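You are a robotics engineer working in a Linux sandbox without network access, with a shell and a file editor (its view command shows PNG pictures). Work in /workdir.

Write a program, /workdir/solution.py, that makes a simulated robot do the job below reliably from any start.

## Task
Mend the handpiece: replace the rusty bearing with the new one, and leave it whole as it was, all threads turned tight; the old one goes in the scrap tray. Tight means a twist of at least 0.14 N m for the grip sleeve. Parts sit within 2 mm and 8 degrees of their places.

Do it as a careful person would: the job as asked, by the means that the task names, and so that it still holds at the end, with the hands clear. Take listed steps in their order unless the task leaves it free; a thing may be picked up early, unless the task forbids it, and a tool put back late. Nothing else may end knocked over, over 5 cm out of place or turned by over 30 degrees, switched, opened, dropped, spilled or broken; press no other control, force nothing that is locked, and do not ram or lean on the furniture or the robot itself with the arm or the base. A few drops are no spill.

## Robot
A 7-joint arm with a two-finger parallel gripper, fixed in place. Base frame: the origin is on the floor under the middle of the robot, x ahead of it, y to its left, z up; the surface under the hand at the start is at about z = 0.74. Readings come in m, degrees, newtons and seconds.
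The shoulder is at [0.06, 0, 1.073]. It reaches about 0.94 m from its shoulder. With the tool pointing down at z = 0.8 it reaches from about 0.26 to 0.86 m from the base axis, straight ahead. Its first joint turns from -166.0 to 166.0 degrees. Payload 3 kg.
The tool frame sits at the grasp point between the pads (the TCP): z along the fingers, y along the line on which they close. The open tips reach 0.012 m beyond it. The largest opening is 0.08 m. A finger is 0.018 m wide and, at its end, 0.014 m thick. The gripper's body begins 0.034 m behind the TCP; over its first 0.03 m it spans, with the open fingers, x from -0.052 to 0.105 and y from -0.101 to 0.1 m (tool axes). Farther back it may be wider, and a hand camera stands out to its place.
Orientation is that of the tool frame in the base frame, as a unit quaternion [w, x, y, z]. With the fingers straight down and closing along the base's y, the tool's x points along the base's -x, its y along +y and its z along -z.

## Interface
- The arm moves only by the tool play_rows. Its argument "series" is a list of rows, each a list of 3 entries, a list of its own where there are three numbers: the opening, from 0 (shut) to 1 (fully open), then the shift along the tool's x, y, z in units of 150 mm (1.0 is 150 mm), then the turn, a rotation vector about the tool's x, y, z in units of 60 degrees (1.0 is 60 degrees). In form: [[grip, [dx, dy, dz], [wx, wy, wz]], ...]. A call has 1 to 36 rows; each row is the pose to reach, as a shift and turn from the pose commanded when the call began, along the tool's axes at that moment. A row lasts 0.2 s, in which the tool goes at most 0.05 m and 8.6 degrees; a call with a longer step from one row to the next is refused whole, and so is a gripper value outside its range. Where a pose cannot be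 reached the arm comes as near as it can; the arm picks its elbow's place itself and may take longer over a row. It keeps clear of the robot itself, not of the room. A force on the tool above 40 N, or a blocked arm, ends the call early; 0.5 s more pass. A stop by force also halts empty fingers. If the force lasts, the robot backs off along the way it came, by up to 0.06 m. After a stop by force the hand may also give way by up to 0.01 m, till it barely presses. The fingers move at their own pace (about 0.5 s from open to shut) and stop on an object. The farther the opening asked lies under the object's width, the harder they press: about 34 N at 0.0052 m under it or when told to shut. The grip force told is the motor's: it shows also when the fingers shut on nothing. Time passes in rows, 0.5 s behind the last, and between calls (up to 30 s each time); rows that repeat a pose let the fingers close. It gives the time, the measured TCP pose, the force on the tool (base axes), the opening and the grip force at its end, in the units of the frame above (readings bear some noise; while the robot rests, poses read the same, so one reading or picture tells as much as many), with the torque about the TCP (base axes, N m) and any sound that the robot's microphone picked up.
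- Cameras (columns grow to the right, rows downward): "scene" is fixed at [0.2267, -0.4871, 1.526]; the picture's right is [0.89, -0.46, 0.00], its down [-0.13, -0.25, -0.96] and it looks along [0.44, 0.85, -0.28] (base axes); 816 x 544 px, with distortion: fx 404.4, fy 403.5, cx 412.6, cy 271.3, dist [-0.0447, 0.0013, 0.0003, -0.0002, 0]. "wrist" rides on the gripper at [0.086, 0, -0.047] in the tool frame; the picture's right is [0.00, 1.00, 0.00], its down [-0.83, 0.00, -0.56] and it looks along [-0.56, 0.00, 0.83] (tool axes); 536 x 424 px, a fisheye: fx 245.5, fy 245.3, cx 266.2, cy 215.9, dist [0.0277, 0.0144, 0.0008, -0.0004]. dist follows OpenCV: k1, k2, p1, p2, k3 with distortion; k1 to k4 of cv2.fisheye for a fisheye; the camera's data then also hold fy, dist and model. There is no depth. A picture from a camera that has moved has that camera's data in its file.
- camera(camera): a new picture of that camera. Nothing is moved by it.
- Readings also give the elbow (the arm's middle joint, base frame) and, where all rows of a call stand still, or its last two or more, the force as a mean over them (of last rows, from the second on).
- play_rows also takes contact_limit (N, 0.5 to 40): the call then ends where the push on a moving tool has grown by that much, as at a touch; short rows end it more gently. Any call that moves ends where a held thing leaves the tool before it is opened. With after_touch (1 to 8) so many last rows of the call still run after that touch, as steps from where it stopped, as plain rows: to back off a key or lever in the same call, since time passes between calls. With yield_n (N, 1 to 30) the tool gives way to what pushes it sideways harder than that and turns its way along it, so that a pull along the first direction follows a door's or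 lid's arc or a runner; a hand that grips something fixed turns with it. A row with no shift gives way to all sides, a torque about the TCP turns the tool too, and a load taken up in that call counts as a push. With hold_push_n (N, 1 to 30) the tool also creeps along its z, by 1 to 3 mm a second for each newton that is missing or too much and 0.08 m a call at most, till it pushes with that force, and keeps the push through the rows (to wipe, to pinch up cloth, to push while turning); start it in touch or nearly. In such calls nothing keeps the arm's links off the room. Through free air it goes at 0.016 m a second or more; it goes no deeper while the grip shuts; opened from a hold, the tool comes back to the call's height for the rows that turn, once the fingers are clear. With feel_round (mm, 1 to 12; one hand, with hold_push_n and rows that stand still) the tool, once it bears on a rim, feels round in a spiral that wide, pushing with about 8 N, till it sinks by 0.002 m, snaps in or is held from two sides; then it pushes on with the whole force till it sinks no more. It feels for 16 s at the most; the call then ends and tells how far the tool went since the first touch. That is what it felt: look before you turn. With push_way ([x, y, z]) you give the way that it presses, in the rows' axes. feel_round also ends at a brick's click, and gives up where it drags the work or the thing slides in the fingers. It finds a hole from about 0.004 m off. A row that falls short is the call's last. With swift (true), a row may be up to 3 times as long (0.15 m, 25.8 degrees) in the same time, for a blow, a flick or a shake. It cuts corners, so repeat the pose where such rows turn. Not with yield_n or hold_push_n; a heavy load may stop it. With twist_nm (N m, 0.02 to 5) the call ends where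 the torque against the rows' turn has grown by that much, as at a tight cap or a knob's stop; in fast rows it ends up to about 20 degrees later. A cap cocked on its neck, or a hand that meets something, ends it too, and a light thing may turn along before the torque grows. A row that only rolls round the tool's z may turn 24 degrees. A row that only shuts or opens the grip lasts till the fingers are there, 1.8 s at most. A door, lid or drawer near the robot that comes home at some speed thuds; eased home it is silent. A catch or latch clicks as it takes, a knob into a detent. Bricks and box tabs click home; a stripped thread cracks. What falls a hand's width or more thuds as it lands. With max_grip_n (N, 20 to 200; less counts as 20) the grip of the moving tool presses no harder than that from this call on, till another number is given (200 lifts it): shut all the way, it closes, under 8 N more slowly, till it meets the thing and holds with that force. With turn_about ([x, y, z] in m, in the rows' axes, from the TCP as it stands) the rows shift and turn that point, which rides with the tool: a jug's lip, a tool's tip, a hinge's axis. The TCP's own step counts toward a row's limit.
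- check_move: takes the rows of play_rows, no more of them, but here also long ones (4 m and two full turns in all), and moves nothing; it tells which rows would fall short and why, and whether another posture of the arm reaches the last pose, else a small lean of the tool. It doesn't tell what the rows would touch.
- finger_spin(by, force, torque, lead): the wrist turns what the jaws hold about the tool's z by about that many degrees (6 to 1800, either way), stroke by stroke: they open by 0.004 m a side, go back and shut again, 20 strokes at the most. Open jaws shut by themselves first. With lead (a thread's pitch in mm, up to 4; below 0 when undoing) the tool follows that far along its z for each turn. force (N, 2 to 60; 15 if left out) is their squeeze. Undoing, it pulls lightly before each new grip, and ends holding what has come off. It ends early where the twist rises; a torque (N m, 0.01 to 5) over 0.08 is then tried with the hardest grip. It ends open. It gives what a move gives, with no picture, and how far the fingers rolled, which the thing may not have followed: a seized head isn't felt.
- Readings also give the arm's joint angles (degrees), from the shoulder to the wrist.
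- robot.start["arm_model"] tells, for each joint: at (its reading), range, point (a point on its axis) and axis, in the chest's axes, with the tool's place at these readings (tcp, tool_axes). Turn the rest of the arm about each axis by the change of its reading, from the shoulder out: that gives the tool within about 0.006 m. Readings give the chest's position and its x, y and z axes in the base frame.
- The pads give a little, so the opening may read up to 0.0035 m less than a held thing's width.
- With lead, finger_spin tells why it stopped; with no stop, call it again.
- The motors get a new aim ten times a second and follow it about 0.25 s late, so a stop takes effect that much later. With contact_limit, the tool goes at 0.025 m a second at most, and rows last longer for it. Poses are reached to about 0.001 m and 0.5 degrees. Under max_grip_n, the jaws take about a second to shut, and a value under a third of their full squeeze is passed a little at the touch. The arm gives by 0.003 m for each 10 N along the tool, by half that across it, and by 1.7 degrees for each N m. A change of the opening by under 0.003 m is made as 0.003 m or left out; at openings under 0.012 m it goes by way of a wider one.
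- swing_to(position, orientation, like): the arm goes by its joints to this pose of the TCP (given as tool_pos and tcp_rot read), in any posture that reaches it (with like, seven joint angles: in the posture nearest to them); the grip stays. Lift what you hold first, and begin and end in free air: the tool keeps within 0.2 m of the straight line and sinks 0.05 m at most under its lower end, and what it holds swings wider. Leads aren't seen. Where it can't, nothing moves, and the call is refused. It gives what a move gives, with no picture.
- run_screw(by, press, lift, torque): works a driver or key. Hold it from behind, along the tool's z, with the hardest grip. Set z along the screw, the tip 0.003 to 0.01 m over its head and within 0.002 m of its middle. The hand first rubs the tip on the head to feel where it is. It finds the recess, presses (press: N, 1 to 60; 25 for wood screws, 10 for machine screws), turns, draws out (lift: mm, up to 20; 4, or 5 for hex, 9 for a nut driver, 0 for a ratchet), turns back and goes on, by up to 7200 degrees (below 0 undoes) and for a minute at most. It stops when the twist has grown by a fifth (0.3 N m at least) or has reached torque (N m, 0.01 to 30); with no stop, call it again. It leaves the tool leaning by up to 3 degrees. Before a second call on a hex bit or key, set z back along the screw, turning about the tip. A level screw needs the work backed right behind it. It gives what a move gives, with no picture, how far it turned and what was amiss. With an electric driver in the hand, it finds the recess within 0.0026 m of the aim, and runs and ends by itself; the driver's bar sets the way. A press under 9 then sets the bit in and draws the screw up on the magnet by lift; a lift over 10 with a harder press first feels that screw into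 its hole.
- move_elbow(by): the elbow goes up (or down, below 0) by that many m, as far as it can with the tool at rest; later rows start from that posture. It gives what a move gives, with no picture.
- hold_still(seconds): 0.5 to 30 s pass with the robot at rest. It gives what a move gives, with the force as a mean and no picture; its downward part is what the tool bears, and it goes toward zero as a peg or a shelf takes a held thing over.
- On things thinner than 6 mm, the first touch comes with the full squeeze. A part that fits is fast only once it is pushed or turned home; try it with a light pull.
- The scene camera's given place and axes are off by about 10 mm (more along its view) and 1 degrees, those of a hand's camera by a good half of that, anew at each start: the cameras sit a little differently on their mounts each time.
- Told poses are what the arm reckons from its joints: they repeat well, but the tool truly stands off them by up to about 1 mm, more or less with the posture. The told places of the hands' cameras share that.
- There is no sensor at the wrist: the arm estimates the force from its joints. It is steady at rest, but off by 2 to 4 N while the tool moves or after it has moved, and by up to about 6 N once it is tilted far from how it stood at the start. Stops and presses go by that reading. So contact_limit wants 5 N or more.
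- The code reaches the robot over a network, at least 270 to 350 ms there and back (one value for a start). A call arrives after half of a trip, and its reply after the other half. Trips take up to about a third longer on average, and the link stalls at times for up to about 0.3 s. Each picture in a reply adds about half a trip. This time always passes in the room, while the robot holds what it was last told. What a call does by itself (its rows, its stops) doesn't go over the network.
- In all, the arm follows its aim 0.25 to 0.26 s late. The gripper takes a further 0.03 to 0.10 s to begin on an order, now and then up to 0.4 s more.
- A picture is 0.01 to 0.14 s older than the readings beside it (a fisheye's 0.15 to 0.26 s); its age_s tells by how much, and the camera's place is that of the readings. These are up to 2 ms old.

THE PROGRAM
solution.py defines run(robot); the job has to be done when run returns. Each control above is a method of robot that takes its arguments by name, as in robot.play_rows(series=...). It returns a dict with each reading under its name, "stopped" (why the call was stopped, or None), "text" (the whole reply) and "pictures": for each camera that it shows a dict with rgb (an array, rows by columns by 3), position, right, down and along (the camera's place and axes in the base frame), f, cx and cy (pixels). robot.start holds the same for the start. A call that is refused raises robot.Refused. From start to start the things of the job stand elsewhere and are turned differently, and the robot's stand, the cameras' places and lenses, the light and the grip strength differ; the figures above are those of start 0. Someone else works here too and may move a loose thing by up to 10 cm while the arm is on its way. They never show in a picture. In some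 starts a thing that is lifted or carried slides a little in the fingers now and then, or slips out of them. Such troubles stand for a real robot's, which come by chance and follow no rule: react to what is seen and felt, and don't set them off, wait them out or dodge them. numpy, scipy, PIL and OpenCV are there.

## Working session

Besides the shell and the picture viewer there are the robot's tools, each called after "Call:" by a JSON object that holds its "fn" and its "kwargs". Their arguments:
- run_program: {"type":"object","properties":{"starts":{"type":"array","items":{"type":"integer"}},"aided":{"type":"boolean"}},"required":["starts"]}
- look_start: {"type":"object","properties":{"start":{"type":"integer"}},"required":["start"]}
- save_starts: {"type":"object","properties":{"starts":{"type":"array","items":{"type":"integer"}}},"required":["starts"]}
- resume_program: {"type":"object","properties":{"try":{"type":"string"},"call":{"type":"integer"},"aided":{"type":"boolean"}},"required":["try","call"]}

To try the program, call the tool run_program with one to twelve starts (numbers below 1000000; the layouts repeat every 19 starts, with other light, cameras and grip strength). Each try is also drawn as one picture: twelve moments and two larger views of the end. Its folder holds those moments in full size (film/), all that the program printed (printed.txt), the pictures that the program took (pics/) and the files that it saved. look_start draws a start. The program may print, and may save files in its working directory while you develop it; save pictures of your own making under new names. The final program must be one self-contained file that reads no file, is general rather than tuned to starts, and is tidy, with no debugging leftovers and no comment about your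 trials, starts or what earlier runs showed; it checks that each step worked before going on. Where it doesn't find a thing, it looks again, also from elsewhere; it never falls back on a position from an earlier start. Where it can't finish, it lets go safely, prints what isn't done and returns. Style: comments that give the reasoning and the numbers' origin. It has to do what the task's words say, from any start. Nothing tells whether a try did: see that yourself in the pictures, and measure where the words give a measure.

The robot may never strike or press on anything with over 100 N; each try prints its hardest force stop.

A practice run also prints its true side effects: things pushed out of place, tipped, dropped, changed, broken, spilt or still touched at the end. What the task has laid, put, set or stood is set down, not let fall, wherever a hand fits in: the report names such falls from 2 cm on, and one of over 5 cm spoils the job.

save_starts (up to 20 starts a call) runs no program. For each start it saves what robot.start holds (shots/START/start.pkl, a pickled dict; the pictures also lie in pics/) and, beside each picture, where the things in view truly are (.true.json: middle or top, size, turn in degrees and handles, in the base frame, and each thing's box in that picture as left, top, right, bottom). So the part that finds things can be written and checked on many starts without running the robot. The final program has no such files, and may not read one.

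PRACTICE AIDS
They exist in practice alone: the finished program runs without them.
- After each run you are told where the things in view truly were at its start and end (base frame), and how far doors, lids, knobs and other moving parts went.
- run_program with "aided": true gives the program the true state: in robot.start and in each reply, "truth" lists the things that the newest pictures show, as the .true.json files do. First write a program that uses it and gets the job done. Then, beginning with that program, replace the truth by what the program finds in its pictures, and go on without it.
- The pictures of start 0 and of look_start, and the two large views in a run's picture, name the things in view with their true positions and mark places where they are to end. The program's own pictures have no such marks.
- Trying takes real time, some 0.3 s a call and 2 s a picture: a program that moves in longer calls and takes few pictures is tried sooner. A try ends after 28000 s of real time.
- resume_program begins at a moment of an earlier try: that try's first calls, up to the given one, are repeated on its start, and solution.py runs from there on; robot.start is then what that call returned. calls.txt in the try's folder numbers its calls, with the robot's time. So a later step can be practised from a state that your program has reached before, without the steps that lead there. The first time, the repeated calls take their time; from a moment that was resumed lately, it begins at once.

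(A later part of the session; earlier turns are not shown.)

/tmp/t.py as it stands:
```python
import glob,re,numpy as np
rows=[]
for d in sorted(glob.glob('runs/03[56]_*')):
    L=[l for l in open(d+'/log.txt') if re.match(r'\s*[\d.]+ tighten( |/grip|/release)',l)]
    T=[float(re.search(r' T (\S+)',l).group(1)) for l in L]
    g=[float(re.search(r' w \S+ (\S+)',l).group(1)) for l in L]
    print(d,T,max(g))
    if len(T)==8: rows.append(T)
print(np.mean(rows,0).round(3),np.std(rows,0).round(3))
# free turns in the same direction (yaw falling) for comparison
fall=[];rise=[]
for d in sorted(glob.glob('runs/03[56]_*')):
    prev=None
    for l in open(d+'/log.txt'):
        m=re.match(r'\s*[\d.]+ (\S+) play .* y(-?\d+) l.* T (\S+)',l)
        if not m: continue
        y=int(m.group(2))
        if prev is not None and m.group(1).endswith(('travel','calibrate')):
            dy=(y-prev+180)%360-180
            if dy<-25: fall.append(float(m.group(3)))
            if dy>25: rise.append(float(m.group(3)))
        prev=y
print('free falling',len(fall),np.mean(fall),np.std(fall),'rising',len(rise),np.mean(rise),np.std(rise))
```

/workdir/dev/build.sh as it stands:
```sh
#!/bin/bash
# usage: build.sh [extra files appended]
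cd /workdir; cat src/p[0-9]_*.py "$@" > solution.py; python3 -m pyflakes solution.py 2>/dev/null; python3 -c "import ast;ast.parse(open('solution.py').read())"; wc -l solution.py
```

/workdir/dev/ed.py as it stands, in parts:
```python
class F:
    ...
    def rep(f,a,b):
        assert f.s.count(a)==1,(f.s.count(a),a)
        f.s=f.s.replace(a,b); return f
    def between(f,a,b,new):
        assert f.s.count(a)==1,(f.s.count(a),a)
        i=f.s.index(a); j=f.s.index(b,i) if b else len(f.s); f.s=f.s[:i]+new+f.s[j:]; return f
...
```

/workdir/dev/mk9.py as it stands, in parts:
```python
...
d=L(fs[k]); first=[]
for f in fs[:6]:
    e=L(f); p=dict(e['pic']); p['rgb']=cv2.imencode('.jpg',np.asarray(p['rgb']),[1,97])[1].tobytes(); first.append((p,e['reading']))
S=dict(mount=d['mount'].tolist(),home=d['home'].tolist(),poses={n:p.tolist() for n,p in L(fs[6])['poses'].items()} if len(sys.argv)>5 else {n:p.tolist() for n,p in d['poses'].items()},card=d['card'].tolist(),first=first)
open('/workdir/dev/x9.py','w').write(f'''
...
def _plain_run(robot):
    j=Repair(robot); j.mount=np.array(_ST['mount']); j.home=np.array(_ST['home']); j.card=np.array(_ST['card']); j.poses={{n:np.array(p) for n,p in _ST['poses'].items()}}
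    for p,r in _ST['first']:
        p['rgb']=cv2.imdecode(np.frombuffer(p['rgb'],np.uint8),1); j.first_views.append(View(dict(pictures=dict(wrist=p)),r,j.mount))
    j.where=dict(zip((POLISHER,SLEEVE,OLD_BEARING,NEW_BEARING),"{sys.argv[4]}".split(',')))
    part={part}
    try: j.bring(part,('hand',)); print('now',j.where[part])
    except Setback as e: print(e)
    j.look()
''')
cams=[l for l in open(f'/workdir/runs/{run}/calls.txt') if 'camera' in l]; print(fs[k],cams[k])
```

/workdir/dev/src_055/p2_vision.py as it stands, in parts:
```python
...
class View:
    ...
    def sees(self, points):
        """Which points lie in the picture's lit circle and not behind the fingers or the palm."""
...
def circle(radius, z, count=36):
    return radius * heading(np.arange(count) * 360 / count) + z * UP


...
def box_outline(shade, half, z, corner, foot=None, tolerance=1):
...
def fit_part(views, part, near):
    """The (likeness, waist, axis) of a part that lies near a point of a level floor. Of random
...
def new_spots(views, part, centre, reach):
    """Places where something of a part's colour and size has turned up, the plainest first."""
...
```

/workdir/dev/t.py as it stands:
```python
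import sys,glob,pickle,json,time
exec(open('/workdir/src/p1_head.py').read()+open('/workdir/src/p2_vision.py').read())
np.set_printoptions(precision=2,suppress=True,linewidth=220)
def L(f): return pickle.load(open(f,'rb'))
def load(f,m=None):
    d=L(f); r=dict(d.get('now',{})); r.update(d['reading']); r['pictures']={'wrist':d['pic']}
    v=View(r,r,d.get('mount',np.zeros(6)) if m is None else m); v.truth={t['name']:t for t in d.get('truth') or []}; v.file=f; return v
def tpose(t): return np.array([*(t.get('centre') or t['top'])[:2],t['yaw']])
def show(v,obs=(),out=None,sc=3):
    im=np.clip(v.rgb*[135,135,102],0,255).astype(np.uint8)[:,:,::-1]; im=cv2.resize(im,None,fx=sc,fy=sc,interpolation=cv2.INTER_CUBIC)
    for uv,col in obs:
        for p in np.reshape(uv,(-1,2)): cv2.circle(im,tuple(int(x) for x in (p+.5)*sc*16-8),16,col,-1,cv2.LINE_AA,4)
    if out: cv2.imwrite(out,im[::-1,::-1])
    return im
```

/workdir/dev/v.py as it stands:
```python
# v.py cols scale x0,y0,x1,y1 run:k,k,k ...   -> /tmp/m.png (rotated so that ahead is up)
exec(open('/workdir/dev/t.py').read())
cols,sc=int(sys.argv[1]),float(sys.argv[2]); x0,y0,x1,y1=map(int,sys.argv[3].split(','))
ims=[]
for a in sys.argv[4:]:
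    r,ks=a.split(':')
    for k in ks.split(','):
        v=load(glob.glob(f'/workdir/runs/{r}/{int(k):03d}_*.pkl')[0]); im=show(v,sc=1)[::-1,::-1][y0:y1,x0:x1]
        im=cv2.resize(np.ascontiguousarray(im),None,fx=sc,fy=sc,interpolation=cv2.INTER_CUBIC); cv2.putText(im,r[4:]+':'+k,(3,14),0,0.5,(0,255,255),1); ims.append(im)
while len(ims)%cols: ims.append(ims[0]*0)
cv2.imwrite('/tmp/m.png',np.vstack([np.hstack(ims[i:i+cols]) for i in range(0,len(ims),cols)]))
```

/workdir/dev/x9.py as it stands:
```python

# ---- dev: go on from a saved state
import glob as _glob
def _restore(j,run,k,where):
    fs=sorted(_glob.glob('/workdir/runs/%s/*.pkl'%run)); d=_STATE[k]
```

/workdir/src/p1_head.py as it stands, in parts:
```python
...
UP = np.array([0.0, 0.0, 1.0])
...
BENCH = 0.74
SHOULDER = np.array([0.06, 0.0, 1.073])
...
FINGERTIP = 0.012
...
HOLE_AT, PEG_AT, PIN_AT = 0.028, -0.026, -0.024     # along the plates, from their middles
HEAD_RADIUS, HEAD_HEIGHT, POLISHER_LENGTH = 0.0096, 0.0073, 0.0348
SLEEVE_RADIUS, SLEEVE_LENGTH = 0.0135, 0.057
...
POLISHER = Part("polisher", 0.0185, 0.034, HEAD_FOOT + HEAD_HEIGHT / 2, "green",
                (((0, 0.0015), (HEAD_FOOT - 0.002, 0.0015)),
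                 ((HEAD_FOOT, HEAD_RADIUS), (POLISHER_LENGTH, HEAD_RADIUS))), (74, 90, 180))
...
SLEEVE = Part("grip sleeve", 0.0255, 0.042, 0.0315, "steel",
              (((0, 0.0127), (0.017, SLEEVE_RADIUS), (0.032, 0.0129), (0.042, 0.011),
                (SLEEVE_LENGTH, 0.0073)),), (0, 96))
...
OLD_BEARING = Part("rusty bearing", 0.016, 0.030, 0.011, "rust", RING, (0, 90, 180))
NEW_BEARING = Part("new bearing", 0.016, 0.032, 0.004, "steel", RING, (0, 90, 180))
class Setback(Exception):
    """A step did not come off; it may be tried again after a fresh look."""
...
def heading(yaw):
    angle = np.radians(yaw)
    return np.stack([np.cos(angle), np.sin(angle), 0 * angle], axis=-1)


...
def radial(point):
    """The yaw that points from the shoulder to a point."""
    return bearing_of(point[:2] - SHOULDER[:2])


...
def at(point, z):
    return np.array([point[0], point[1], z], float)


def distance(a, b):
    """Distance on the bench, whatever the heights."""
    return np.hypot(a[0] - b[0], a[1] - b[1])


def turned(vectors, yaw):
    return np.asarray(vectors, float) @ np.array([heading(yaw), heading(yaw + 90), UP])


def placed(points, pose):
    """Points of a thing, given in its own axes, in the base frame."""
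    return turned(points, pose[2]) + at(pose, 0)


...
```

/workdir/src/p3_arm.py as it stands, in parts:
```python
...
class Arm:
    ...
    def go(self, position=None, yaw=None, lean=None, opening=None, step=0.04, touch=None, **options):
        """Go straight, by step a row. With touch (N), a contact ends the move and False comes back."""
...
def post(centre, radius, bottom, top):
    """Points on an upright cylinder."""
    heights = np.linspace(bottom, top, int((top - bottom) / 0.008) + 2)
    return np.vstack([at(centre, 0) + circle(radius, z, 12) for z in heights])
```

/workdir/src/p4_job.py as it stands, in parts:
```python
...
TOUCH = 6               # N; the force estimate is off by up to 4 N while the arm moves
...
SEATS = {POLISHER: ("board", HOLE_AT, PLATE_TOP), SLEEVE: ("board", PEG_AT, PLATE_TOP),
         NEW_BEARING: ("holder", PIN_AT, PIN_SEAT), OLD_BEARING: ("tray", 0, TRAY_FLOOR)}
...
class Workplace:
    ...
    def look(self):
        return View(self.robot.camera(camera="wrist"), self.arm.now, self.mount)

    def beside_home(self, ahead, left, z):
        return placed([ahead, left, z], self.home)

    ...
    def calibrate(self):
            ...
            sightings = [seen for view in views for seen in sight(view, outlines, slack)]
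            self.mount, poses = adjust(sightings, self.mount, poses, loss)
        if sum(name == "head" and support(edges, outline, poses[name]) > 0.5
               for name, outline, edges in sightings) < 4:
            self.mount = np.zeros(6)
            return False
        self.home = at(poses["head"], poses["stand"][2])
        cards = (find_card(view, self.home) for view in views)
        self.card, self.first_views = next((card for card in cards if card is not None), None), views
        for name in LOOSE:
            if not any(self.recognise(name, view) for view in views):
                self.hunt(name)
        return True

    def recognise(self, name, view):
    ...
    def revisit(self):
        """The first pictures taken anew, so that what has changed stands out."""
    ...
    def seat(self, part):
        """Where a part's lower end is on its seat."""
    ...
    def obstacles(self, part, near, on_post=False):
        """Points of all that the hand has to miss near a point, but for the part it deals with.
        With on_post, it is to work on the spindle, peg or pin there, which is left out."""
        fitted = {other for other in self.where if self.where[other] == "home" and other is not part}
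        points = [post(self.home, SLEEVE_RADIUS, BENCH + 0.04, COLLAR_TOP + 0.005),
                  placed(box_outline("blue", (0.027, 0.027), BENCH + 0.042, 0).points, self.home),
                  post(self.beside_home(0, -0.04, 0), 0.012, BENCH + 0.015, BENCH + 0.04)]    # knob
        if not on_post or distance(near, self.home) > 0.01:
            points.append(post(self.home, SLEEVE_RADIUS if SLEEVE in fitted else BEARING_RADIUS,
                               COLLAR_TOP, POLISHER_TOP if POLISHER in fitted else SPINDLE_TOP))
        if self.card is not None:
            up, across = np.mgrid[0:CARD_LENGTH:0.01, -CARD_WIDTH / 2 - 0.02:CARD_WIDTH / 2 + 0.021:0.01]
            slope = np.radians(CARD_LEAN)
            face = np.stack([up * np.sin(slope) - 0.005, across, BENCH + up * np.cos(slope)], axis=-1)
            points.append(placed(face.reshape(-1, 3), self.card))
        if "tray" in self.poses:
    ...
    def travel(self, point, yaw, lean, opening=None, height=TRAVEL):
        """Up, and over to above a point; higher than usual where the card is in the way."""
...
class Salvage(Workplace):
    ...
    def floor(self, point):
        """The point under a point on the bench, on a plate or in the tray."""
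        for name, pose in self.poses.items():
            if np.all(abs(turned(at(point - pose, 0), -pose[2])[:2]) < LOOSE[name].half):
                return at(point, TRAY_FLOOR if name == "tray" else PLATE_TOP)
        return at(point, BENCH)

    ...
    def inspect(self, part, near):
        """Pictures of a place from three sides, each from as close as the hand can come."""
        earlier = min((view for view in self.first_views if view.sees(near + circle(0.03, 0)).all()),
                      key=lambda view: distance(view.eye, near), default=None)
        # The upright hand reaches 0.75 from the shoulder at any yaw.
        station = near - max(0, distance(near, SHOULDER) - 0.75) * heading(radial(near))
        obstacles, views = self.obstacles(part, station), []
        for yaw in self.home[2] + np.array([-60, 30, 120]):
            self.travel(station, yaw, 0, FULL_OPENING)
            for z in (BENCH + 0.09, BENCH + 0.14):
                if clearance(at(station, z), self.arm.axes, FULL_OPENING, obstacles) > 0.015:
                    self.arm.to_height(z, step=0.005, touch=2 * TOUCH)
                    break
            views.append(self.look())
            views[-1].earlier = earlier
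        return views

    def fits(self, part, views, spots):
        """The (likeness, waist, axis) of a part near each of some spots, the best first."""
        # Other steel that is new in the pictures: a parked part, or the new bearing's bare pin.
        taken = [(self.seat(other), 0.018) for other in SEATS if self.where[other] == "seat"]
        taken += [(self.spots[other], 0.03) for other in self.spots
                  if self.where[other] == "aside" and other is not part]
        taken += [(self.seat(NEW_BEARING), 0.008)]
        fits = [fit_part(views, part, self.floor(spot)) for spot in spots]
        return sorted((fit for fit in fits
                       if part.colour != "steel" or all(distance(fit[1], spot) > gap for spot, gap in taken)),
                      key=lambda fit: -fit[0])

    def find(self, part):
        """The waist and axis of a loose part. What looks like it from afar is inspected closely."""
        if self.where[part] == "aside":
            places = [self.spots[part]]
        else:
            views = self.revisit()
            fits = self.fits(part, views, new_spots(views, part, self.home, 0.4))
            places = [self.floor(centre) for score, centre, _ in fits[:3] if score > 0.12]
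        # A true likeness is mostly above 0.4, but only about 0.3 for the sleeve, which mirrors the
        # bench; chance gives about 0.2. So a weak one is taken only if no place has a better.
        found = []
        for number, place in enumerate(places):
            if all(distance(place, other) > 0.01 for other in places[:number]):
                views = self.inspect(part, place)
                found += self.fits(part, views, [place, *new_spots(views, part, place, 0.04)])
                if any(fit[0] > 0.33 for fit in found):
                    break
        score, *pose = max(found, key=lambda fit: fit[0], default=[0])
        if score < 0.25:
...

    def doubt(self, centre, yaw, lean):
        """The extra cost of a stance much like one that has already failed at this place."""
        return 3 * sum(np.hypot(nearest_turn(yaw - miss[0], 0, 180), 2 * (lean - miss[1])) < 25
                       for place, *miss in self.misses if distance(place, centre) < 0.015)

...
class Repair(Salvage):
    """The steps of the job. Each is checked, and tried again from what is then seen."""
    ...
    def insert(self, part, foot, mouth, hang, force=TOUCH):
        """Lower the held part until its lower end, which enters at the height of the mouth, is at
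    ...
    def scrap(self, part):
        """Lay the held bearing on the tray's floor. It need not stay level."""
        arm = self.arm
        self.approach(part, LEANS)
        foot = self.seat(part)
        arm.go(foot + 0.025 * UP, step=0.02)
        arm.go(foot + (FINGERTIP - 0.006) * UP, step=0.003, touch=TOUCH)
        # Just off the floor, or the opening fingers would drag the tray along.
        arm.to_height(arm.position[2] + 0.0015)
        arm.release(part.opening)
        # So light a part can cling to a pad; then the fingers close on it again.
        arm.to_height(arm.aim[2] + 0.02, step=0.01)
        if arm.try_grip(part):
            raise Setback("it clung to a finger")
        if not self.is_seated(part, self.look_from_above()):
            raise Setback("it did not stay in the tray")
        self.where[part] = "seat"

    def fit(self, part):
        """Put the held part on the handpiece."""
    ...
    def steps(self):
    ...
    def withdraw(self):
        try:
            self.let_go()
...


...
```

```bash
cd /workdir && grep -B4 -A4 "passed its limit" runs/059_start79/log.txt | cut -c1-220; echo; grep -n -E "seize|drag|left the|passed its|blocked" runs/059_start81/log.txt | cut -c1-220; ls runs/059_start81/*.pkl | sed -n 12,34p
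```

```text
   pic 017_bring-scrap-approach 
 203.2 bring/scrap/approach play [0.5902, 0.547, 0.7999] y85 l0 F [1.8, -1.6, 0.3] T -0.01 w 0.016 39.6 J3 15   
   pic 018_bring-scrap-approach 
 205.3 bring/scrap play [0.5909, 0.5484, 0.7684] y85 l0 F [1.8, -1.6, -0.6] T 0.02 w 0.016 40.0 J3 14   
 207.5 bring/scrap play [0.5912, 0.5479, 0.7569] y85 l0 F [0.1, -0.4, -0.4] T 0.06 w 0.016 39.8 J3 14 6 row 7: the force on the tool passed its limit at 40 N (the r 
 208.8 bring/scrap play [0.5913, 0.5478, 0.758] y85 l0 F [0.7, -0.9, -0.3] T 0.03 w 0.016 40.0 J3 14   
 210.3 bring/scrap/release play [0.5913, 0.5478, 0.7579] y85 l0 F [0.5, -0.6, 0.0] T 0.02 w 0.0301 0.0 J3 14   
 212.2 bring/scrap play [0.5912, 0.548, 0.7785] y85 l0 F [1.5, -0.9, 0.2] T 0.0 w 0.0301 0.0 J3 15   
 213.7 bring/scrap/try_grip play [0.5912, 0.548, 0.7784] y85 l0 F [1.3, -0.9, 0.0] T 0.0 w 0.0 31.0 J3 15   

65: 173.7 park/approach/travel play [0.2277, 0.7019, 0.9407] y4 l1 F [-1.2, -0.7, -1.0] T 0.15 w 0.0 26.1 J3 11  row 18: the held thing left the tool; the commanded pose is  ['heard: thud']
184: 378.8 rescue/seize/travel play [0.3946, 0.5498, 0.9401] y-230 l24 F [2.7, 0.6, -1.4] T 0.11 w 0.038 0.0 J3 20   
185: 386.8 take/rescue/seize play [0.3938, 0.5501, 0.7968] y-230 l24 F [3.2, 0.4, -1.5] T 0.06 w 0.038 0.0 J3 19 8  
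186: 389.3 take/rescue/seize play [0.394, 0.5501, 0.7695] y-230 l24 F [2.1, 0.0, -1.1] T 0.11 w 0.0382 1.5 J3 19 8  
187: 390.5 seize/grip/try_grip play [0.3867, 0.544, 0.7694] y-229 l24 F [0.5, 1.4, -1.3] T 0.0 w 0.0255 5.9 J3 20  row 1: the force on the tool passed its limit at 49 N (the r 
251: 530.1 rescue/seize/travel play [0.3955, 0.5457, 0.9404] y-231 l24 F [0.4, -0.7, -2.4] T -0.14 w 0.0375 0.0 J3 12   
252: 538.2 take/rescue/seize play [0.3954, 0.5455, 0.797] y-231 l24 F [1.5, 2.0, -0.9] T 0.04 w 0.0375 0.2 J3 13 8  
253: 540.6 take/rescue/seize play [0.3953, 0.5458, 0.7686] y-231 l24 F [1.8, 0.7, -4.1] T 0.15 w 0.0375 0.0 J3 13 8  
254: 542.1 seize/grip/try_grip play [0.3888, 0.5404, 0.7685] y-230 l24 F [-13.5, -17.9, 5.1] T 0.39 w 0.0179 41.4 J3 13   
292: 645.4 rescue/seize/travel play [0.3941, 0.5572, 0.9412] y24 l18 F [0.2, -0.6, -0.5] T -0.01 w 0.038 0.0 J3 -18   
293: 646.8 rescue/seize/travel play [0.3961, 0.5531, 0.9402] y9 l20 F [2.8, 0.5, -2.5] T -0.07 w 0.038 0.1 J3 -18   
294: 654.8 take/rescue/seize play [0.3959, 0.5534, 0.7964] y9 l20 F [1.6, 0.8, -3.2] T 0.09 w 0.038 0.0 J3 -15 8  
295: 656.3 take/rescue/seize play [0.3957, 0.5535, 0.7928] y9 l20 F [3.2, -0.4, -2.5] T -0.06 w 0.038 0.0 J3 -15 8 row 3: touch; the commanded pose now lies on the row's line, 
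296: 657.6 take/rescue/seize play [0.3957, 0.5538, 0.7938] y9 l20 F [1.4, -1.1, -2.5] T -0.06 w 0.038 0.1 J3 -15   
297: 659.0 seize/grip/try_grip play [0.3957, 0.5538, 0.7938] y9 l20 F [1.3, -1.2, -2.4] T -0.06 w 0.0 31.9 J3 -15   
364: 804.6 rescue/seize/travel play [0.3904, 0.5509, 0.9395] y-205 l16 F [0.2, -2.3, -2.8] T -0.04 w 0.037 0.0 J3 0   
365: 811.6 take/rescue/seize play [0.3907, 0.552, 0.8293] y-205 l16 F [1.0, -1.0, 2.0] T -0.04 w 0.037 0.0 J3 1 8 row 30: touch; the commanded pose now lies on the row's line 
366: 812.9 take/rescue/seize play [0.3903, 0.5513, 0.8302] y-205 l16 F [1.1, -1.0, -1.7] T -0.03 w 0.037 0.1 J3 1   
367: 814.3 seize/grip/try_grip play [0.3903, 0.5513, 0.8302] y-205 l16 F [1.1, -0.8, -1.7] T -0.04 w 0.0 30.9 J3 1   
442:1009.1 rescue/seize/travel play [0.3952, 0.5458, 0.9403] y-230 l24 F [1.3, -1.1, -2.3] T -0.07 w 0.038 0.0 J3 -2   
443:1017.2 take/rescue/seize play [0.3953, 0.5457, 0.7968] y-230 l24 F [1.1, -0.6, -1.2] T 0.09 w 0.038 0.1 J3 0 8  
444:1019.6 take/rescue/seize play [0.3952, 0.5459, 0.7691] y-230 l24 F [2.6, -2.9, -2.5] T 0.06 w 0.038 0.1 J3 2 8  
445:1020.9 seize/grip/try_grip play [0.3887, 0.5404, 0.7691] y-229 l24 F [0.7, -2.4, 1.1] T 0.25 w 0.0179 41.2 J3 2  row 1: the force on the tool passed its limit at 46 N (the r 
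runs/059_start81/011_bring-take-take_off.pkl
runs/059_start81/012_bring-park-look_from_above.pkl
runs/059_start81/013_bring-whereabouts.pkl
runs/059_start81/014_bring-whereabouts-approach.pkl
runs/059_start81/015_bring-whereabouts-approach.pkl
runs/059_start81/016_rescue-find-revisit.pkl
runs/059_start81/017_rescue-find-revisit.pkl
runs/059_start81/018_rescue-find-revisit.pkl
runs/059_start81/019_rescue-find-revisit.pkl
runs/059_start81/020_rescue-find-revisit.pkl
runs/059_start81/021_rescue-find-revisit.pkl
runs/059_start81/022_bring-whereabouts.pkl
runs/059_start81/023_bring-whereabouts-approach.pkl
runs/059_start81/024_bring-whereabouts-approach.pkl
runs/059_start81/025_rescue-find-revisit.pkl
runs/059_start81/026_rescue-find-revisit.pkl
runs/059_start81/027_rescue-find-revisit.pkl
runs/059_start81/028_rescue-find-revisit.pkl
runs/059_start81/029_rescue-find-revisit.pkl
runs/059_start81/030_rescue-find-revisit.pkl
runs/059_start81/031_bring-whereabouts.pkl
runs/059_start81/032_bring-whereabouts-approach.pkl
runs/059_start81/033_bring-whereabouts-approach.pkl
```

View /workdir/runs/059_start81/film.png

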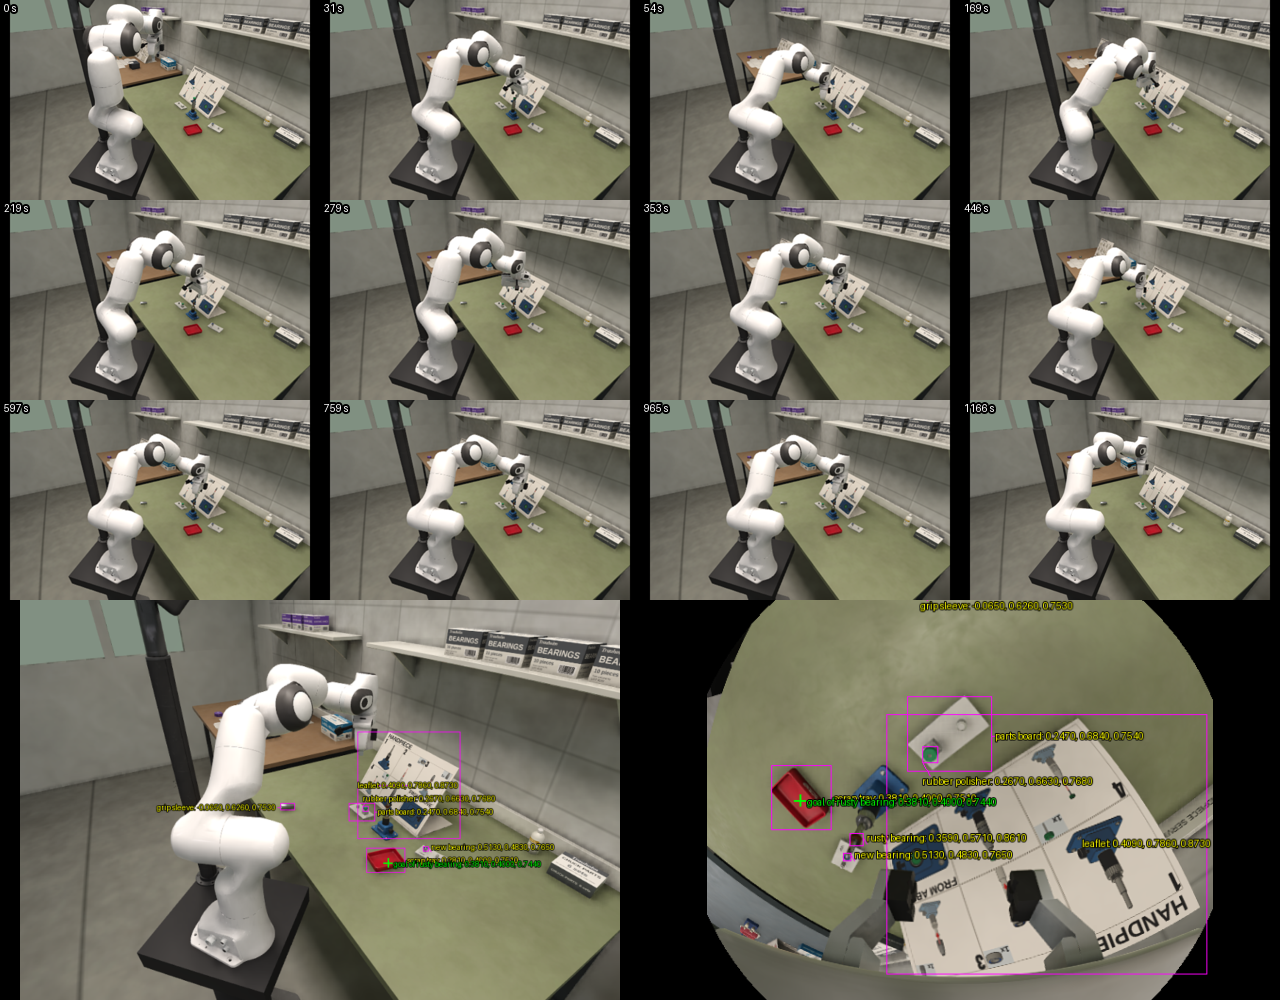

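```bash
cd /workdir && cat > dev/e23.py <<'E'
exec(open('/workdir/dev/t.py').read()+open('/workdir/src/p3_arm.py').read()+open('/workdir/src/p4_job.py').read())
P={p.name.split()[-1] if 'bearing' not in p.name else p.name.split()[0]:p for p in(POLISHER,SLEEVE,OLD_BEARING,NEW_BEARING)}
def setup(run,k,part):
    fs=sorted(glob.glob(f'/workdir/runs/{run}/*.pkl')); d=L(fs[k])
    j=Repair.__new__(Repair); j.home,j.poses,j.card,j.spots,j.misses,j.mount=d['home'],d['poses'],d['card'],{},[],d['mount']
    j.first_views=[load(f,d['mount']) for f in fs[:6]]
    j.where={POLISHER:'seat',SLEEVE:'seat' if part in(OLD_BEARING,NEW_BEARING) else 'home',OLD_BEARING:'home',NEW_BEARING:'seat'}; j.where[part]='astray'
    views=[load(f) for f in fs[k:k+6]]
    for v,e in zip(views,j.first_views): v.earlier=e
    return j,views,fs
if __name__=='__main__':
    j,views,fs=setup('059_start81',16,SLEEVE)
    print([v.sees(np.array([[-0.065,0.626,0.753]]))[0] for v in views])
    t=time.time(); spots=new_spots(views,SLEEVE,j.home,0.7); print(time.time()-t)
    for s in spots:
        f=fit_part(views,SLEEVE,j.floor(s)); print(np.round(s,3).tolist(),round(f[0],2),np.round(f[1],3).tolist())
    for k in (25,34,43):
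        j,views,fs=setup('059_start81',k,SLEEVE); print(fs[k])
        for s in new_spots(views,SLEEVE,j.home,0.4):
            f=fit_part(views,SLEEVE,j.floor(s)); print(np.round(s,3).tolist(),round(f[0],2),np.round(f[1],3).tolist())
E
python3 dev/e23.py; python3 dev/v.py 3 1 0,0,536,424 059_start81:16,17,18,19,20,21
```

```text
[np.False_, np.True_, np.False_, np.False_, np.False_, np.False_]
3.805851936340332
[-0.061, 0.631, 0.752] 0.35 [-0.06, 0.624, 0.753]
[-0.093, 0.621, 0.752] 0.33 [-0.071, 0.622, 0.753]
[0.265, 0.667, 0.752] 0.27 [0.268, 0.661, 0.781]
[0.433, 0.633, 0.752] 0.11 [0.435, 0.626, 0.753]
[0.383, 0.589, 0.752] 0.12 [0.393, 0.605, 0.753]
[0.359, 0.703, 0.752] 0.08 [0.366, 0.7, 0.753]
[0.477, 0.575, 0.752] 0.1 [0.465, 0.59, 0.753]
[0.579, 0.609, 0.752] 0.08 [0.557, 0.622, 0.753]
/workdir/runs/059_start81/025_rescue-find-revisit.pkl
[0.267, 0.667, 0.752] 0.28 [0.268, 0.661, 0.781]
[0.433, 0.633, 0.752] 0.1 [0.418, 0.636, 0.753]
[0.383, 0.589, 0.752] 0.12 [0.396, 0.607, 0.753]
[0.359, 0.703, 0.752] 0.08 [0.367, 0.7, 0.753]
[0.479, 0.575, 0.752] 0.09 [0.466, 0.589, 0.753]
[0.579, 0.609, 0.752] 0.06 [0.558, 0.623, 0.753]
[0.381, 0.765, 0.752] 0.04 [0.372, 0.768, 0.753]
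[0.421, 0.655, 0.752] 0.11 [0.418, 0.644, 0.753]
/workdir/runs/059_start81/034_rescue-find-revisit.pkl
[0.265, 0.667, 0.752] 0.27 [0.268, 0.661, 0.781]
[0.425, 0.645, 0.752] 0.1 [0.419, 0.636, 0.753]
[0.359, 0.703, 0.752] 0.08 [0.369, 0.7, 0.753]
[0.385, 0.589, 0.752] 0.11 [0.396, 0.607, 0.753]
[0.477, 0.575, 0.752] 0.09 [0.468, 0.587, 0.753]
[0.579, 0.609, 0.752] 0.06 [0.562, 0.624, 0.753]
[0.381, 0.763, 0.752] 0.04 [0.372, 0.767, 0.753]
[0.433, 0.621, 0.752] 0.12 [0.433, 0.627, 0.753]
/workdir/runs/059_start81/043_rescue-find-revisit.pkl
[0.267, 0.667, 0.752] 0.27 [0.268, 0.66, 0.781]
[0.433, 0.635, 0.752] 0.1 [0.419, 0.635, 0.753]
[0.359, 0.701, 0.752] 0.08 [0.369, 0.699, 0.753]
[0.477, 0.575, 0.752] 0.08 [0.475, 0.589, 0.753]
[0.381, 0.589, 0.752] 0.12 [0.384, 0.596, 0.769]
[0.579, 0.611, 0.752] 0.06 [0.558, 0.623, 0.753]
[0.381, 0.763, 0.752] 0.04 [0.372, 0.769, 0.753]
[0.389, 0.815, 0.752] 0.04 [0.379, 0.802, 0.753]
```

View /tmp/m.png

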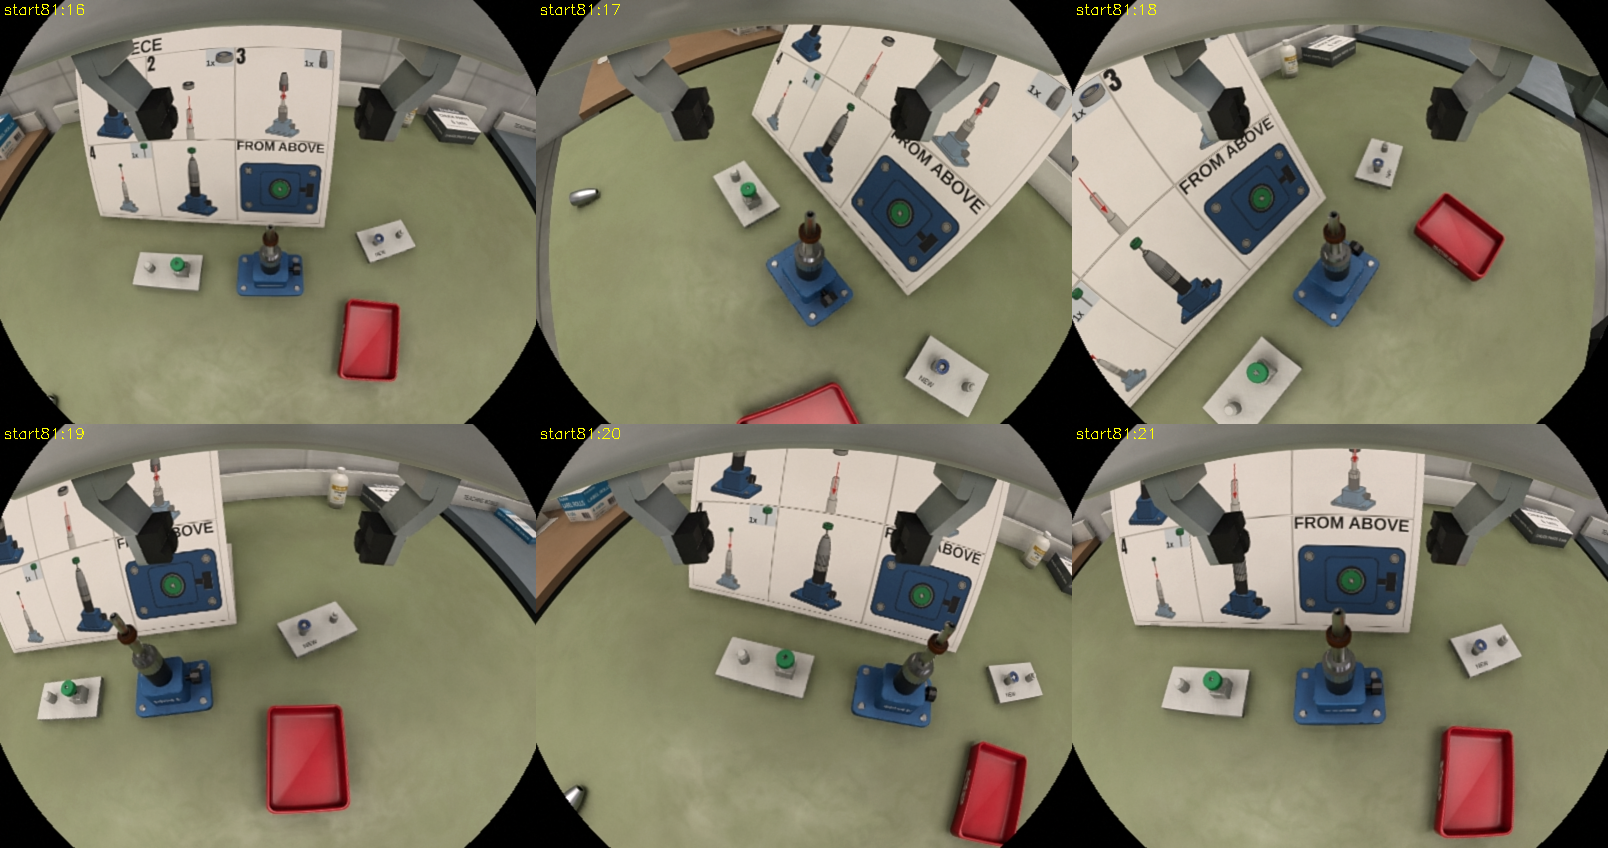

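```bash
cd /workdir && cat > dev/e24.py <<'E'
exec(open('/workdir/dev/e23.py').read().split("if __name__")[0])
from multiprocessing import Pool
j,views,fs=setup('059_start81',16,SLEEVE)
ks=[i for i,f in enumerate(fs) if 'inspect' in f][::3]
def one(k):
    vs=[load(f) for f in fs[k:k+3]]; near=j.floor(vs[0].tcp)
    e=min((v for v in j.first_views if v.sees(near + circle(0.03, 0)).all()),key=lambda v: distance(v.eye, near), default=None)
    for v in vs: v.earlier=e
    out=[]
    for part in (SLEEVE,NEW_BEARING):
      for s in [near,*new_spots(vs,part,near,0.04)]:
        f=fit_part(vs,part,j.floor(s)); out.append((part.name[:3],round(float(f[0]),2),np.round(turned(f[1]-at(j.home,BENCH),-j.home[2])*1e3).tolist()))
    return k,out
with Pool() as p:
    for r in p.imap(one,ks): print(r)
E
python3 dev/e24.py; grep -h -A8 "pic .*revisit" runs/03[34]_*/log.txt runs/04*/log.txt | awk '/pic .*revisit/{n=1;next} /fit_part/{ if(n==1){print $3,$4,$5}; n=0}' | sed 's/array.*//' | sort | uniq -c
```

```text
(49, [('gri', 0.31, [20.0, -11.0, 13.0]), ('gri', 0.28, [20.0, 11.0, 13.0]), ('gri', 0.33, [11.0, -36.0, 29.0]), ('gri', 0.29, [20.0, 11.0, 13.0]), ('gri', 0.24, [9.0, 21.0, 13.0]), ('new', 0.28, [29.0, -3.0, 9.0]), ('new', 0.33, [16.0, 42.0, 9.0]), ('new', 0.29, [24.0, 16.0, 8.0]), ('new', 0.3, [20.0, -42.0, 19.0]), ('new', 0.31, [-4.0, -24.0, 8.0]), ('new', 0.24, [-3.0, 11.0, 9.0])])
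(70, [('gri', 0.3, [20.0, -12.0, 13.0]), ('gri', 0.29, [19.0, 11.0, 13.0]), ('gri', 0.35, [10.0, -36.0, 29.0]), ('gri', 0.29, [19.0, 11.0, 13.0]), ('gri', 0.24, [9.0, 20.0, 13.0]), ('new', 0.3, [29.0, -2.0, 8.0]), ('new', 0.31, [16.0, 42.0, 9.0]), ('new', 0.31, [20.0, -42.0, 17.0]), ('new', 0.29, [29.0, 7.0, 9.0]), ('new', 0.33, [-5.0, -24.0, 4.0]), ('new', 0.25, [-4.0, 11.0, 9.0])])
(82, [('gri', 0.3, [21.0, -11.0, 13.0]), ('gri', 0.28, [19.0, 12.0, 13.0]), ('gri', 0.33, [11.0, -36.0, 29.0]), ('gri', 0.29, [20.0, 9.0, 13.0]), ('gri', 0.24, [3.0, 21.0, 13.0]), ('new', 0.29, [29.0, -3.0, 9.0]), ('new', 0.33, [16.0, 42.0, 9.0]), ('new', 0.31, [24.0, 16.0, 9.0]), ('new', 0.32, [16.0, -39.0, 3.0]), ('new', 0.24, [-3.0, 11.0, 9.0]), ('new', 0.33, [-4.0, -24.0, 4.0])])
(103, [('gri', 0.3, [20.0, -11.0, 13.0]), ('gri', 0.29, [20.0, 10.0, 13.0]), ('gri', 0.32, [9.0, -36.0, 29.0]), ('gri', 0.29, [20.0, 10.0, 13.0]), ('new', 0.29, [29.0, -2.0, 9.0]), ('new', 0.33, [16.0, 42.0, 8.0]), ('new', 0.31, [20.0, -42.0, 20.0]), ('new', 0.3, [23.0, 16.0, 9.0]), ('new', 0.25, [-4.0, 11.0, 9.0]), ('new', 0.31, [-4.0, -24.0, 8.0])])
(115, [('gri', 0.18, [24.0, -12.0, 22.0]), ('gri', 0.32, [16.0, 19.0, 30.0]), ('gri', 0.27, [109.0, 5.0, 22.0]), ('new', 0.17, [39.0, -10.0, 3.0]), ('new', 0.33, [25.0, 24.0, 3.0]), ('new', 0.33, [7.0, -32.0, 4.0]), ('new', 0.24, [104.0, 1.0, 3.0])])
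(127, [('gri', 0.31, [21.0, -11.0, 13.0]), ('gri', 0.27, [21.0, 16.0, 13.0]), ('gri', 0.34, [9.0, -36.0, 29.0]), ('gri', 0.29, [20.0, 9.0, 13.0]), ('new', 0.28, [29.0, -3.0, 9.0]), ('new', 0.34, [16.0, 42.0, 8.0]), ('new', 0.3, [24.0, 16.0, 9.0]), ('new', 0.32, [15.0, -37.0, 9.0]), ('new', 0.34, [-4.0, -25.0, 4.0]), ('new', 0.26, [-3.0, 11.0, 9.0])])
(139, [('gri', 0.23, [-17.0, 117.0, 42.0]), ('gri', 0.24, [5.0, 127.0, 23.0]), ('new', 0.22, [-18.0, 106.0, 28.0]), ('new', 0.46, [-3.0, 130.0, 42.0])])
(142, [('gri', 0.24, [20.0, -1.0, 13.0]), ('gri', 0.31, [17.0, 17.0, 30.0]), ('new', 0.25, [24.0, 10.0, 3.0]), ('new', 0.3, [25.0, 21.0, 3.0]), ('new', 0.31, [2.0, -25.0, 9.0]), ('new', 0.25, [104.0, -8.0, 3.0])])
      1 ['grip sleeve'] (0.1,
      2 ['grip sleeve'] (0.28,
      1 ['grip sleeve'] (0.3,
      9 ['grip sleeve'] (0.35,
     10 ['grip sleeve'] (0.36,
      8 ['grip sleeve'] (0.37,
      4 ['grip sleeve'] (0.38,
      1 ['grip sleeve'] (0.39,
      5 ['new bearing'] (0.32,
      1 ['new bearing'] (0.58,
      1 ['new bearing'] (0.6,
      3 ['new bearing'] (0.61,
      1 ['new bearing'] (0.66,
      2 ['polisher'] (0.37, 
      1 ['polisher'] (0.41, 
      3 ['polisher'] (0.43, 
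      1 ['polisher'] (0.46, 
      1 ['polisher'] (0.47, 
      1 ['polisher'] (0.5, 
      3 ['polisher'] (0.51, 
      9 ['polisher'] (0.52, 
      1 ['polisher'] (0.53, 
      1 ['polisher'] (0.56, 
      1 ['rusty bearing'] (0.57,
      2 ['rusty bearing'] (0.58,
      3 ['rusty bearing'] (0.59,
      1 ['rusty bearing'] (0.6,
      1 ['rusty bearing'] (0.63,
      1 ['rusty bearing'] (0.64,
      2 ['rusty bearing'] (0.65,
      2 ['rusty bearing'] (0.66,
      1 ['rusty bearing'] (0.67,
      2 ['rusty bearing'] (0.68,
      1 ['rusty bearing'] (0.7,
      2 ['rusty bearing'] (0.71,
      2 ['rusty bearing'] (0.72,
      2 ['rusty bearing'] (0.74,
```

```bash
cd /workdir && python3 - <<'E'
import sys; sys.path.insert(0,'dev')
from ed import F
with F('p4_job.py') as f:
    f.between('    def fits(self','    def doubt(self','''    def fits(self, part, views, spots):
        """The (likeness, waist, axis) of a part near each of some spots, the best first."""
        # Other steel may look new in the pictures: a parked part, a bare pin or the stand.
        taken = [(self.seat(other), 0.018) for other in SEATS if self.where[other] == "seat"]
        taken += [(self.spots[other], 0.03) for other in self.spots
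                  if self.where[other] == "aside" and other is not part]
        taken += [(self.seat(other), 0.008) for other in (POLISHER, SLEEVE, NEW_BEARING)]
        taken += [(self.home, COLUMN_HALF), (self.beside_home(0, KNOB_AT, 0), 0.016)]
        fits = [fit_part(views, part, self.floor(spot)) for spot in spots]
        return sorted((fit for fit in fits
                       if part.colour != "steel" or all(distance(fit[1], spot) > gap for spot, gap in taken)),
                      key=lambda fit: -fit[0])

    def find(self, part):
        """The waist and axis of a loose part. What looks like it from afar is inspected closely.
        The mirroring sleeve has the weakest likeness, about 0.3; a moved shadow has about 0.1."""
        if self.where[part] == "aside":
            places = [self.spots[part]]
        else:
            views = self.revisit()
            fits = self.fits(part, views, new_spots(views, part, self.home, 0.7))
            places = [self.floor(centre) for score, centre, _ in fits[:3] if score > 0.16]
        for place in places:
            views = self.inspect(part, place)
            for score, centre, axis in self.fits(part, views, [place, *new_spots(views, part, place, 0.04)]):
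                if score > 0.25:
                    return centre, axis
        raise Setback("it was not found")

''')
    f.rep('for yaw in self.home[2] + np.array([-60, 30, 120]):','for yaw in radial(station) + np.array([-60, 30, 120]):')
    f.rep('''                  placed(box_outline("blue", (0.027, 0.027), BENCH + 0.042, 0).points, self.home),
                  post(self.beside_home(0, -0.04, 0), 0.012, BENCH + 0.015, BENCH + 0.04)]    # knob
''','''                  placed(box_outline("blue", (COLUMN_HALF, COLUMN_HALF), BENCH + 0.042, 0).points, self.home),
                  post(self.beside_home(0, KNOB_AT, 0), 0.012, BENCH + 0.015, BENCH + 0.04)]
''')
    f.rep('''        self.card, self.first_views = next((card for card in cards if card is not None), None), views
''','''        self.card, self.first_views = next((card for card in cards if card is not None), None), views
        # A part that falls may roll far, so the rest of the bench is pictured, too.
        for yaw in radial(self.home) + np.array([-30, 30]):
            self.travel(SHOULDER + 0.52 * heading(yaw), yaw, 0, height=BENCH + 0.30)
            views.append(self.look())
''')
    f.rep('arm.go(foot + (FINGERTIP - 0.006) * UP, step=0.003, touch=TOUCH)','arm.go(foot + (FINGERTIP - 0.006) * UP, step=0.0015, touch=TOUCH)')
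with F('p1_head.py') as f:
    f.rep('HEAD_RADIUS, HEAD_HEIGHT,','COLUMN_HALF, KNOB_AT = 0.027, -0.04     # the stand\'s column, and its clamping knob on the right\nHEAD_RADIUS, HEAD_HEIGHT,')
E
sed -i 's/for f in fs\[:6\]:/for f in fs[:8]:/; s/L(fs\[6\])/L(fs[8])/' dev/mk9.py
dev/build.sh dev/debug.py; awk 'length>110' src/*.py
```

```text
1657 solution.py
```

Call:
{"fn": "run_program", "kwargs": {"starts": [81], "aided": true}}

```text
start 81: the program ran to its end; ended at 433 s after 153 calls; force stops 0; side effects: none; picture: runs/060_start81/film.png
truly, at the start (base frame, m): new bearing middle [0.513, 0.483, 0.765], turned -31.0 degrees; grip sleeve middle [0.359, 0.571, 0.853], turned -45.0 degrees; rubber polisher middle [0.359, 0.571, 0.892], turned -45.0 degrees; scrap tray top [0.381, 0.4, 0.744], turned -146.0 degrees
truly, at the end (base frame, m): grip sleeve middle [0.359, 0.571, 0.853], turned 138.0 degrees; rubber polisher middle [0.359, 0.571, 0.892], turned -45.0 degrees; rusty bearing middle [0.381, 0.4, 0.747], turned 35.0 degrees; scrap tray top [0.382, 0.401, 0.744], turned -146.0 degrees; leaflet middle [0.409, 0.786, 0.873], turned -48.0 degrees; parts board middle [0.247, 0.684, 0.754], turned -45.0 degrees; scrap tray middle [0.382, 0.401, 0.751], turned -146.0 degrees; bearing holder middle [0.534, 0.471, 0.753], turned -31.0 degrees
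The handpiece is mended.
```

```bash
cd /workdir && python3 - <<'E'
s=open('/workdir/dev/mk9.py').read()
s=s.replace("""    j.look()
''')""","""    if {len(sys.argv)>5}:
        for name,step in j.steps()[{sys.argv[5] if len(sys.argv)>5 else 0}:]: print(name); step()
        j.withdraw()
    j.look()
''')""").replace("{n:p.tolist() for n,p in L(fs[8])['poses'].items()} if len(sys.argv)>5 else ","")
open('/workdir/dev/mk9.py','w').write(s)
E
ls runs/060_start81/*.pkl | sed -n 13,16p; sed -n 44,52p runs/059_start81/calls.txt; python3 dev/mk9.py 060_start81 14 SLEEVE seat,astray,home,seat 2 && dev/build.sh dev/debug.py dev/x9.py;  python3 dev/v.py 2 1 0,0,536,424 060_start81:6,7
```

```text
runs/060_start81/012_bring-park.pkl
runs/060_start81/013_bring-take-take_off.pkl
runs/060_start81/014_bring-park-look_from_above.pkl
runs/060_start81/015_bring-park-approach.pkl
44 169.4 s play_rows
45 173.7 s play_rows
46 174.9 s play_rows
47 177.3 s play_rows
48 177.7 s camera
49 180.8 s play_rows
50 181.2 s camera
51 183.2 s play_rows
52 183.5 s camera
/workdir/runs/060_start81/014_bring-park-look_from_above.pkl 48 173.5 s camera

1677 solution.py
```

View /tmp/m.png

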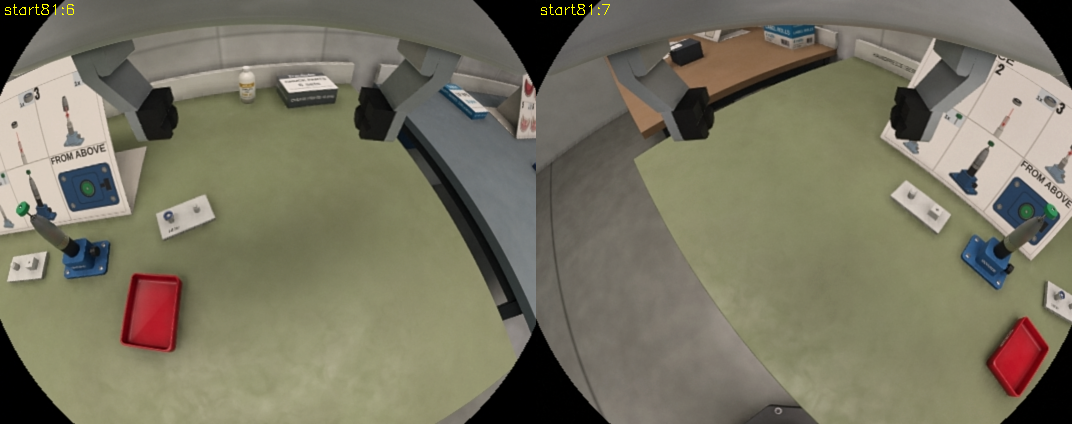

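Call:
{"fn": "resume_program", "kwargs": {"try": "059_start81", "call": 47, "aided": true}}

```text
start 81: the program ran to its end; ended at 624 s after 175 calls; force stops 0; side effects: none; picture: runs/061_start81/film.png
truly, at the start (base frame, m): new bearing middle [0.513, 0.483, 0.765], turned -31.0 degrees; grip sleeve middle [0.359, 0.571, 0.853], turned -45.0 degrees; rubber polisher middle [0.359, 0.571, 0.892], turned -45.0 degrees; scrap tray top [0.381, 0.4, 0.744], turned -146.0 degrees
truly, at the end (base frame, m): grip sleeve middle [0.359, 0.571, 0.853], turned -62.0 degrees; rubber polisher middle [0.36, 0.571, 0.892], turned -45.0 degrees; rusty bearing middle [0.382, 0.4, 0.747], turned 35.0 degrees; scrap tray top [0.382, 0.401, 0.744], turned -146.0 degrees; leaflet middle [0.409, 0.786, 0.873], turned -48.0 degrees; parts board middle [0.246, 0.683, 0.754], turned -44.0 degrees; scrap tray middle [0.382, 0.401, 0.751], turned -146.0 degrees; bearing holder middle [0.534, 0.471, 0.753], turned -31.0 degrees
  truth [([-0.065, 0.626, 0.753], 96)]
  truth [([0.221, 0.451, 0.753], 96)]
now hand
take off the grip sleeve
grip sleeve: the arm fell short of a pose
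scrap the rusty bearing
fit the new bearing
put on the grip sleeve
tighten the grip sleeve
put in the polisher
press the polisher home
```

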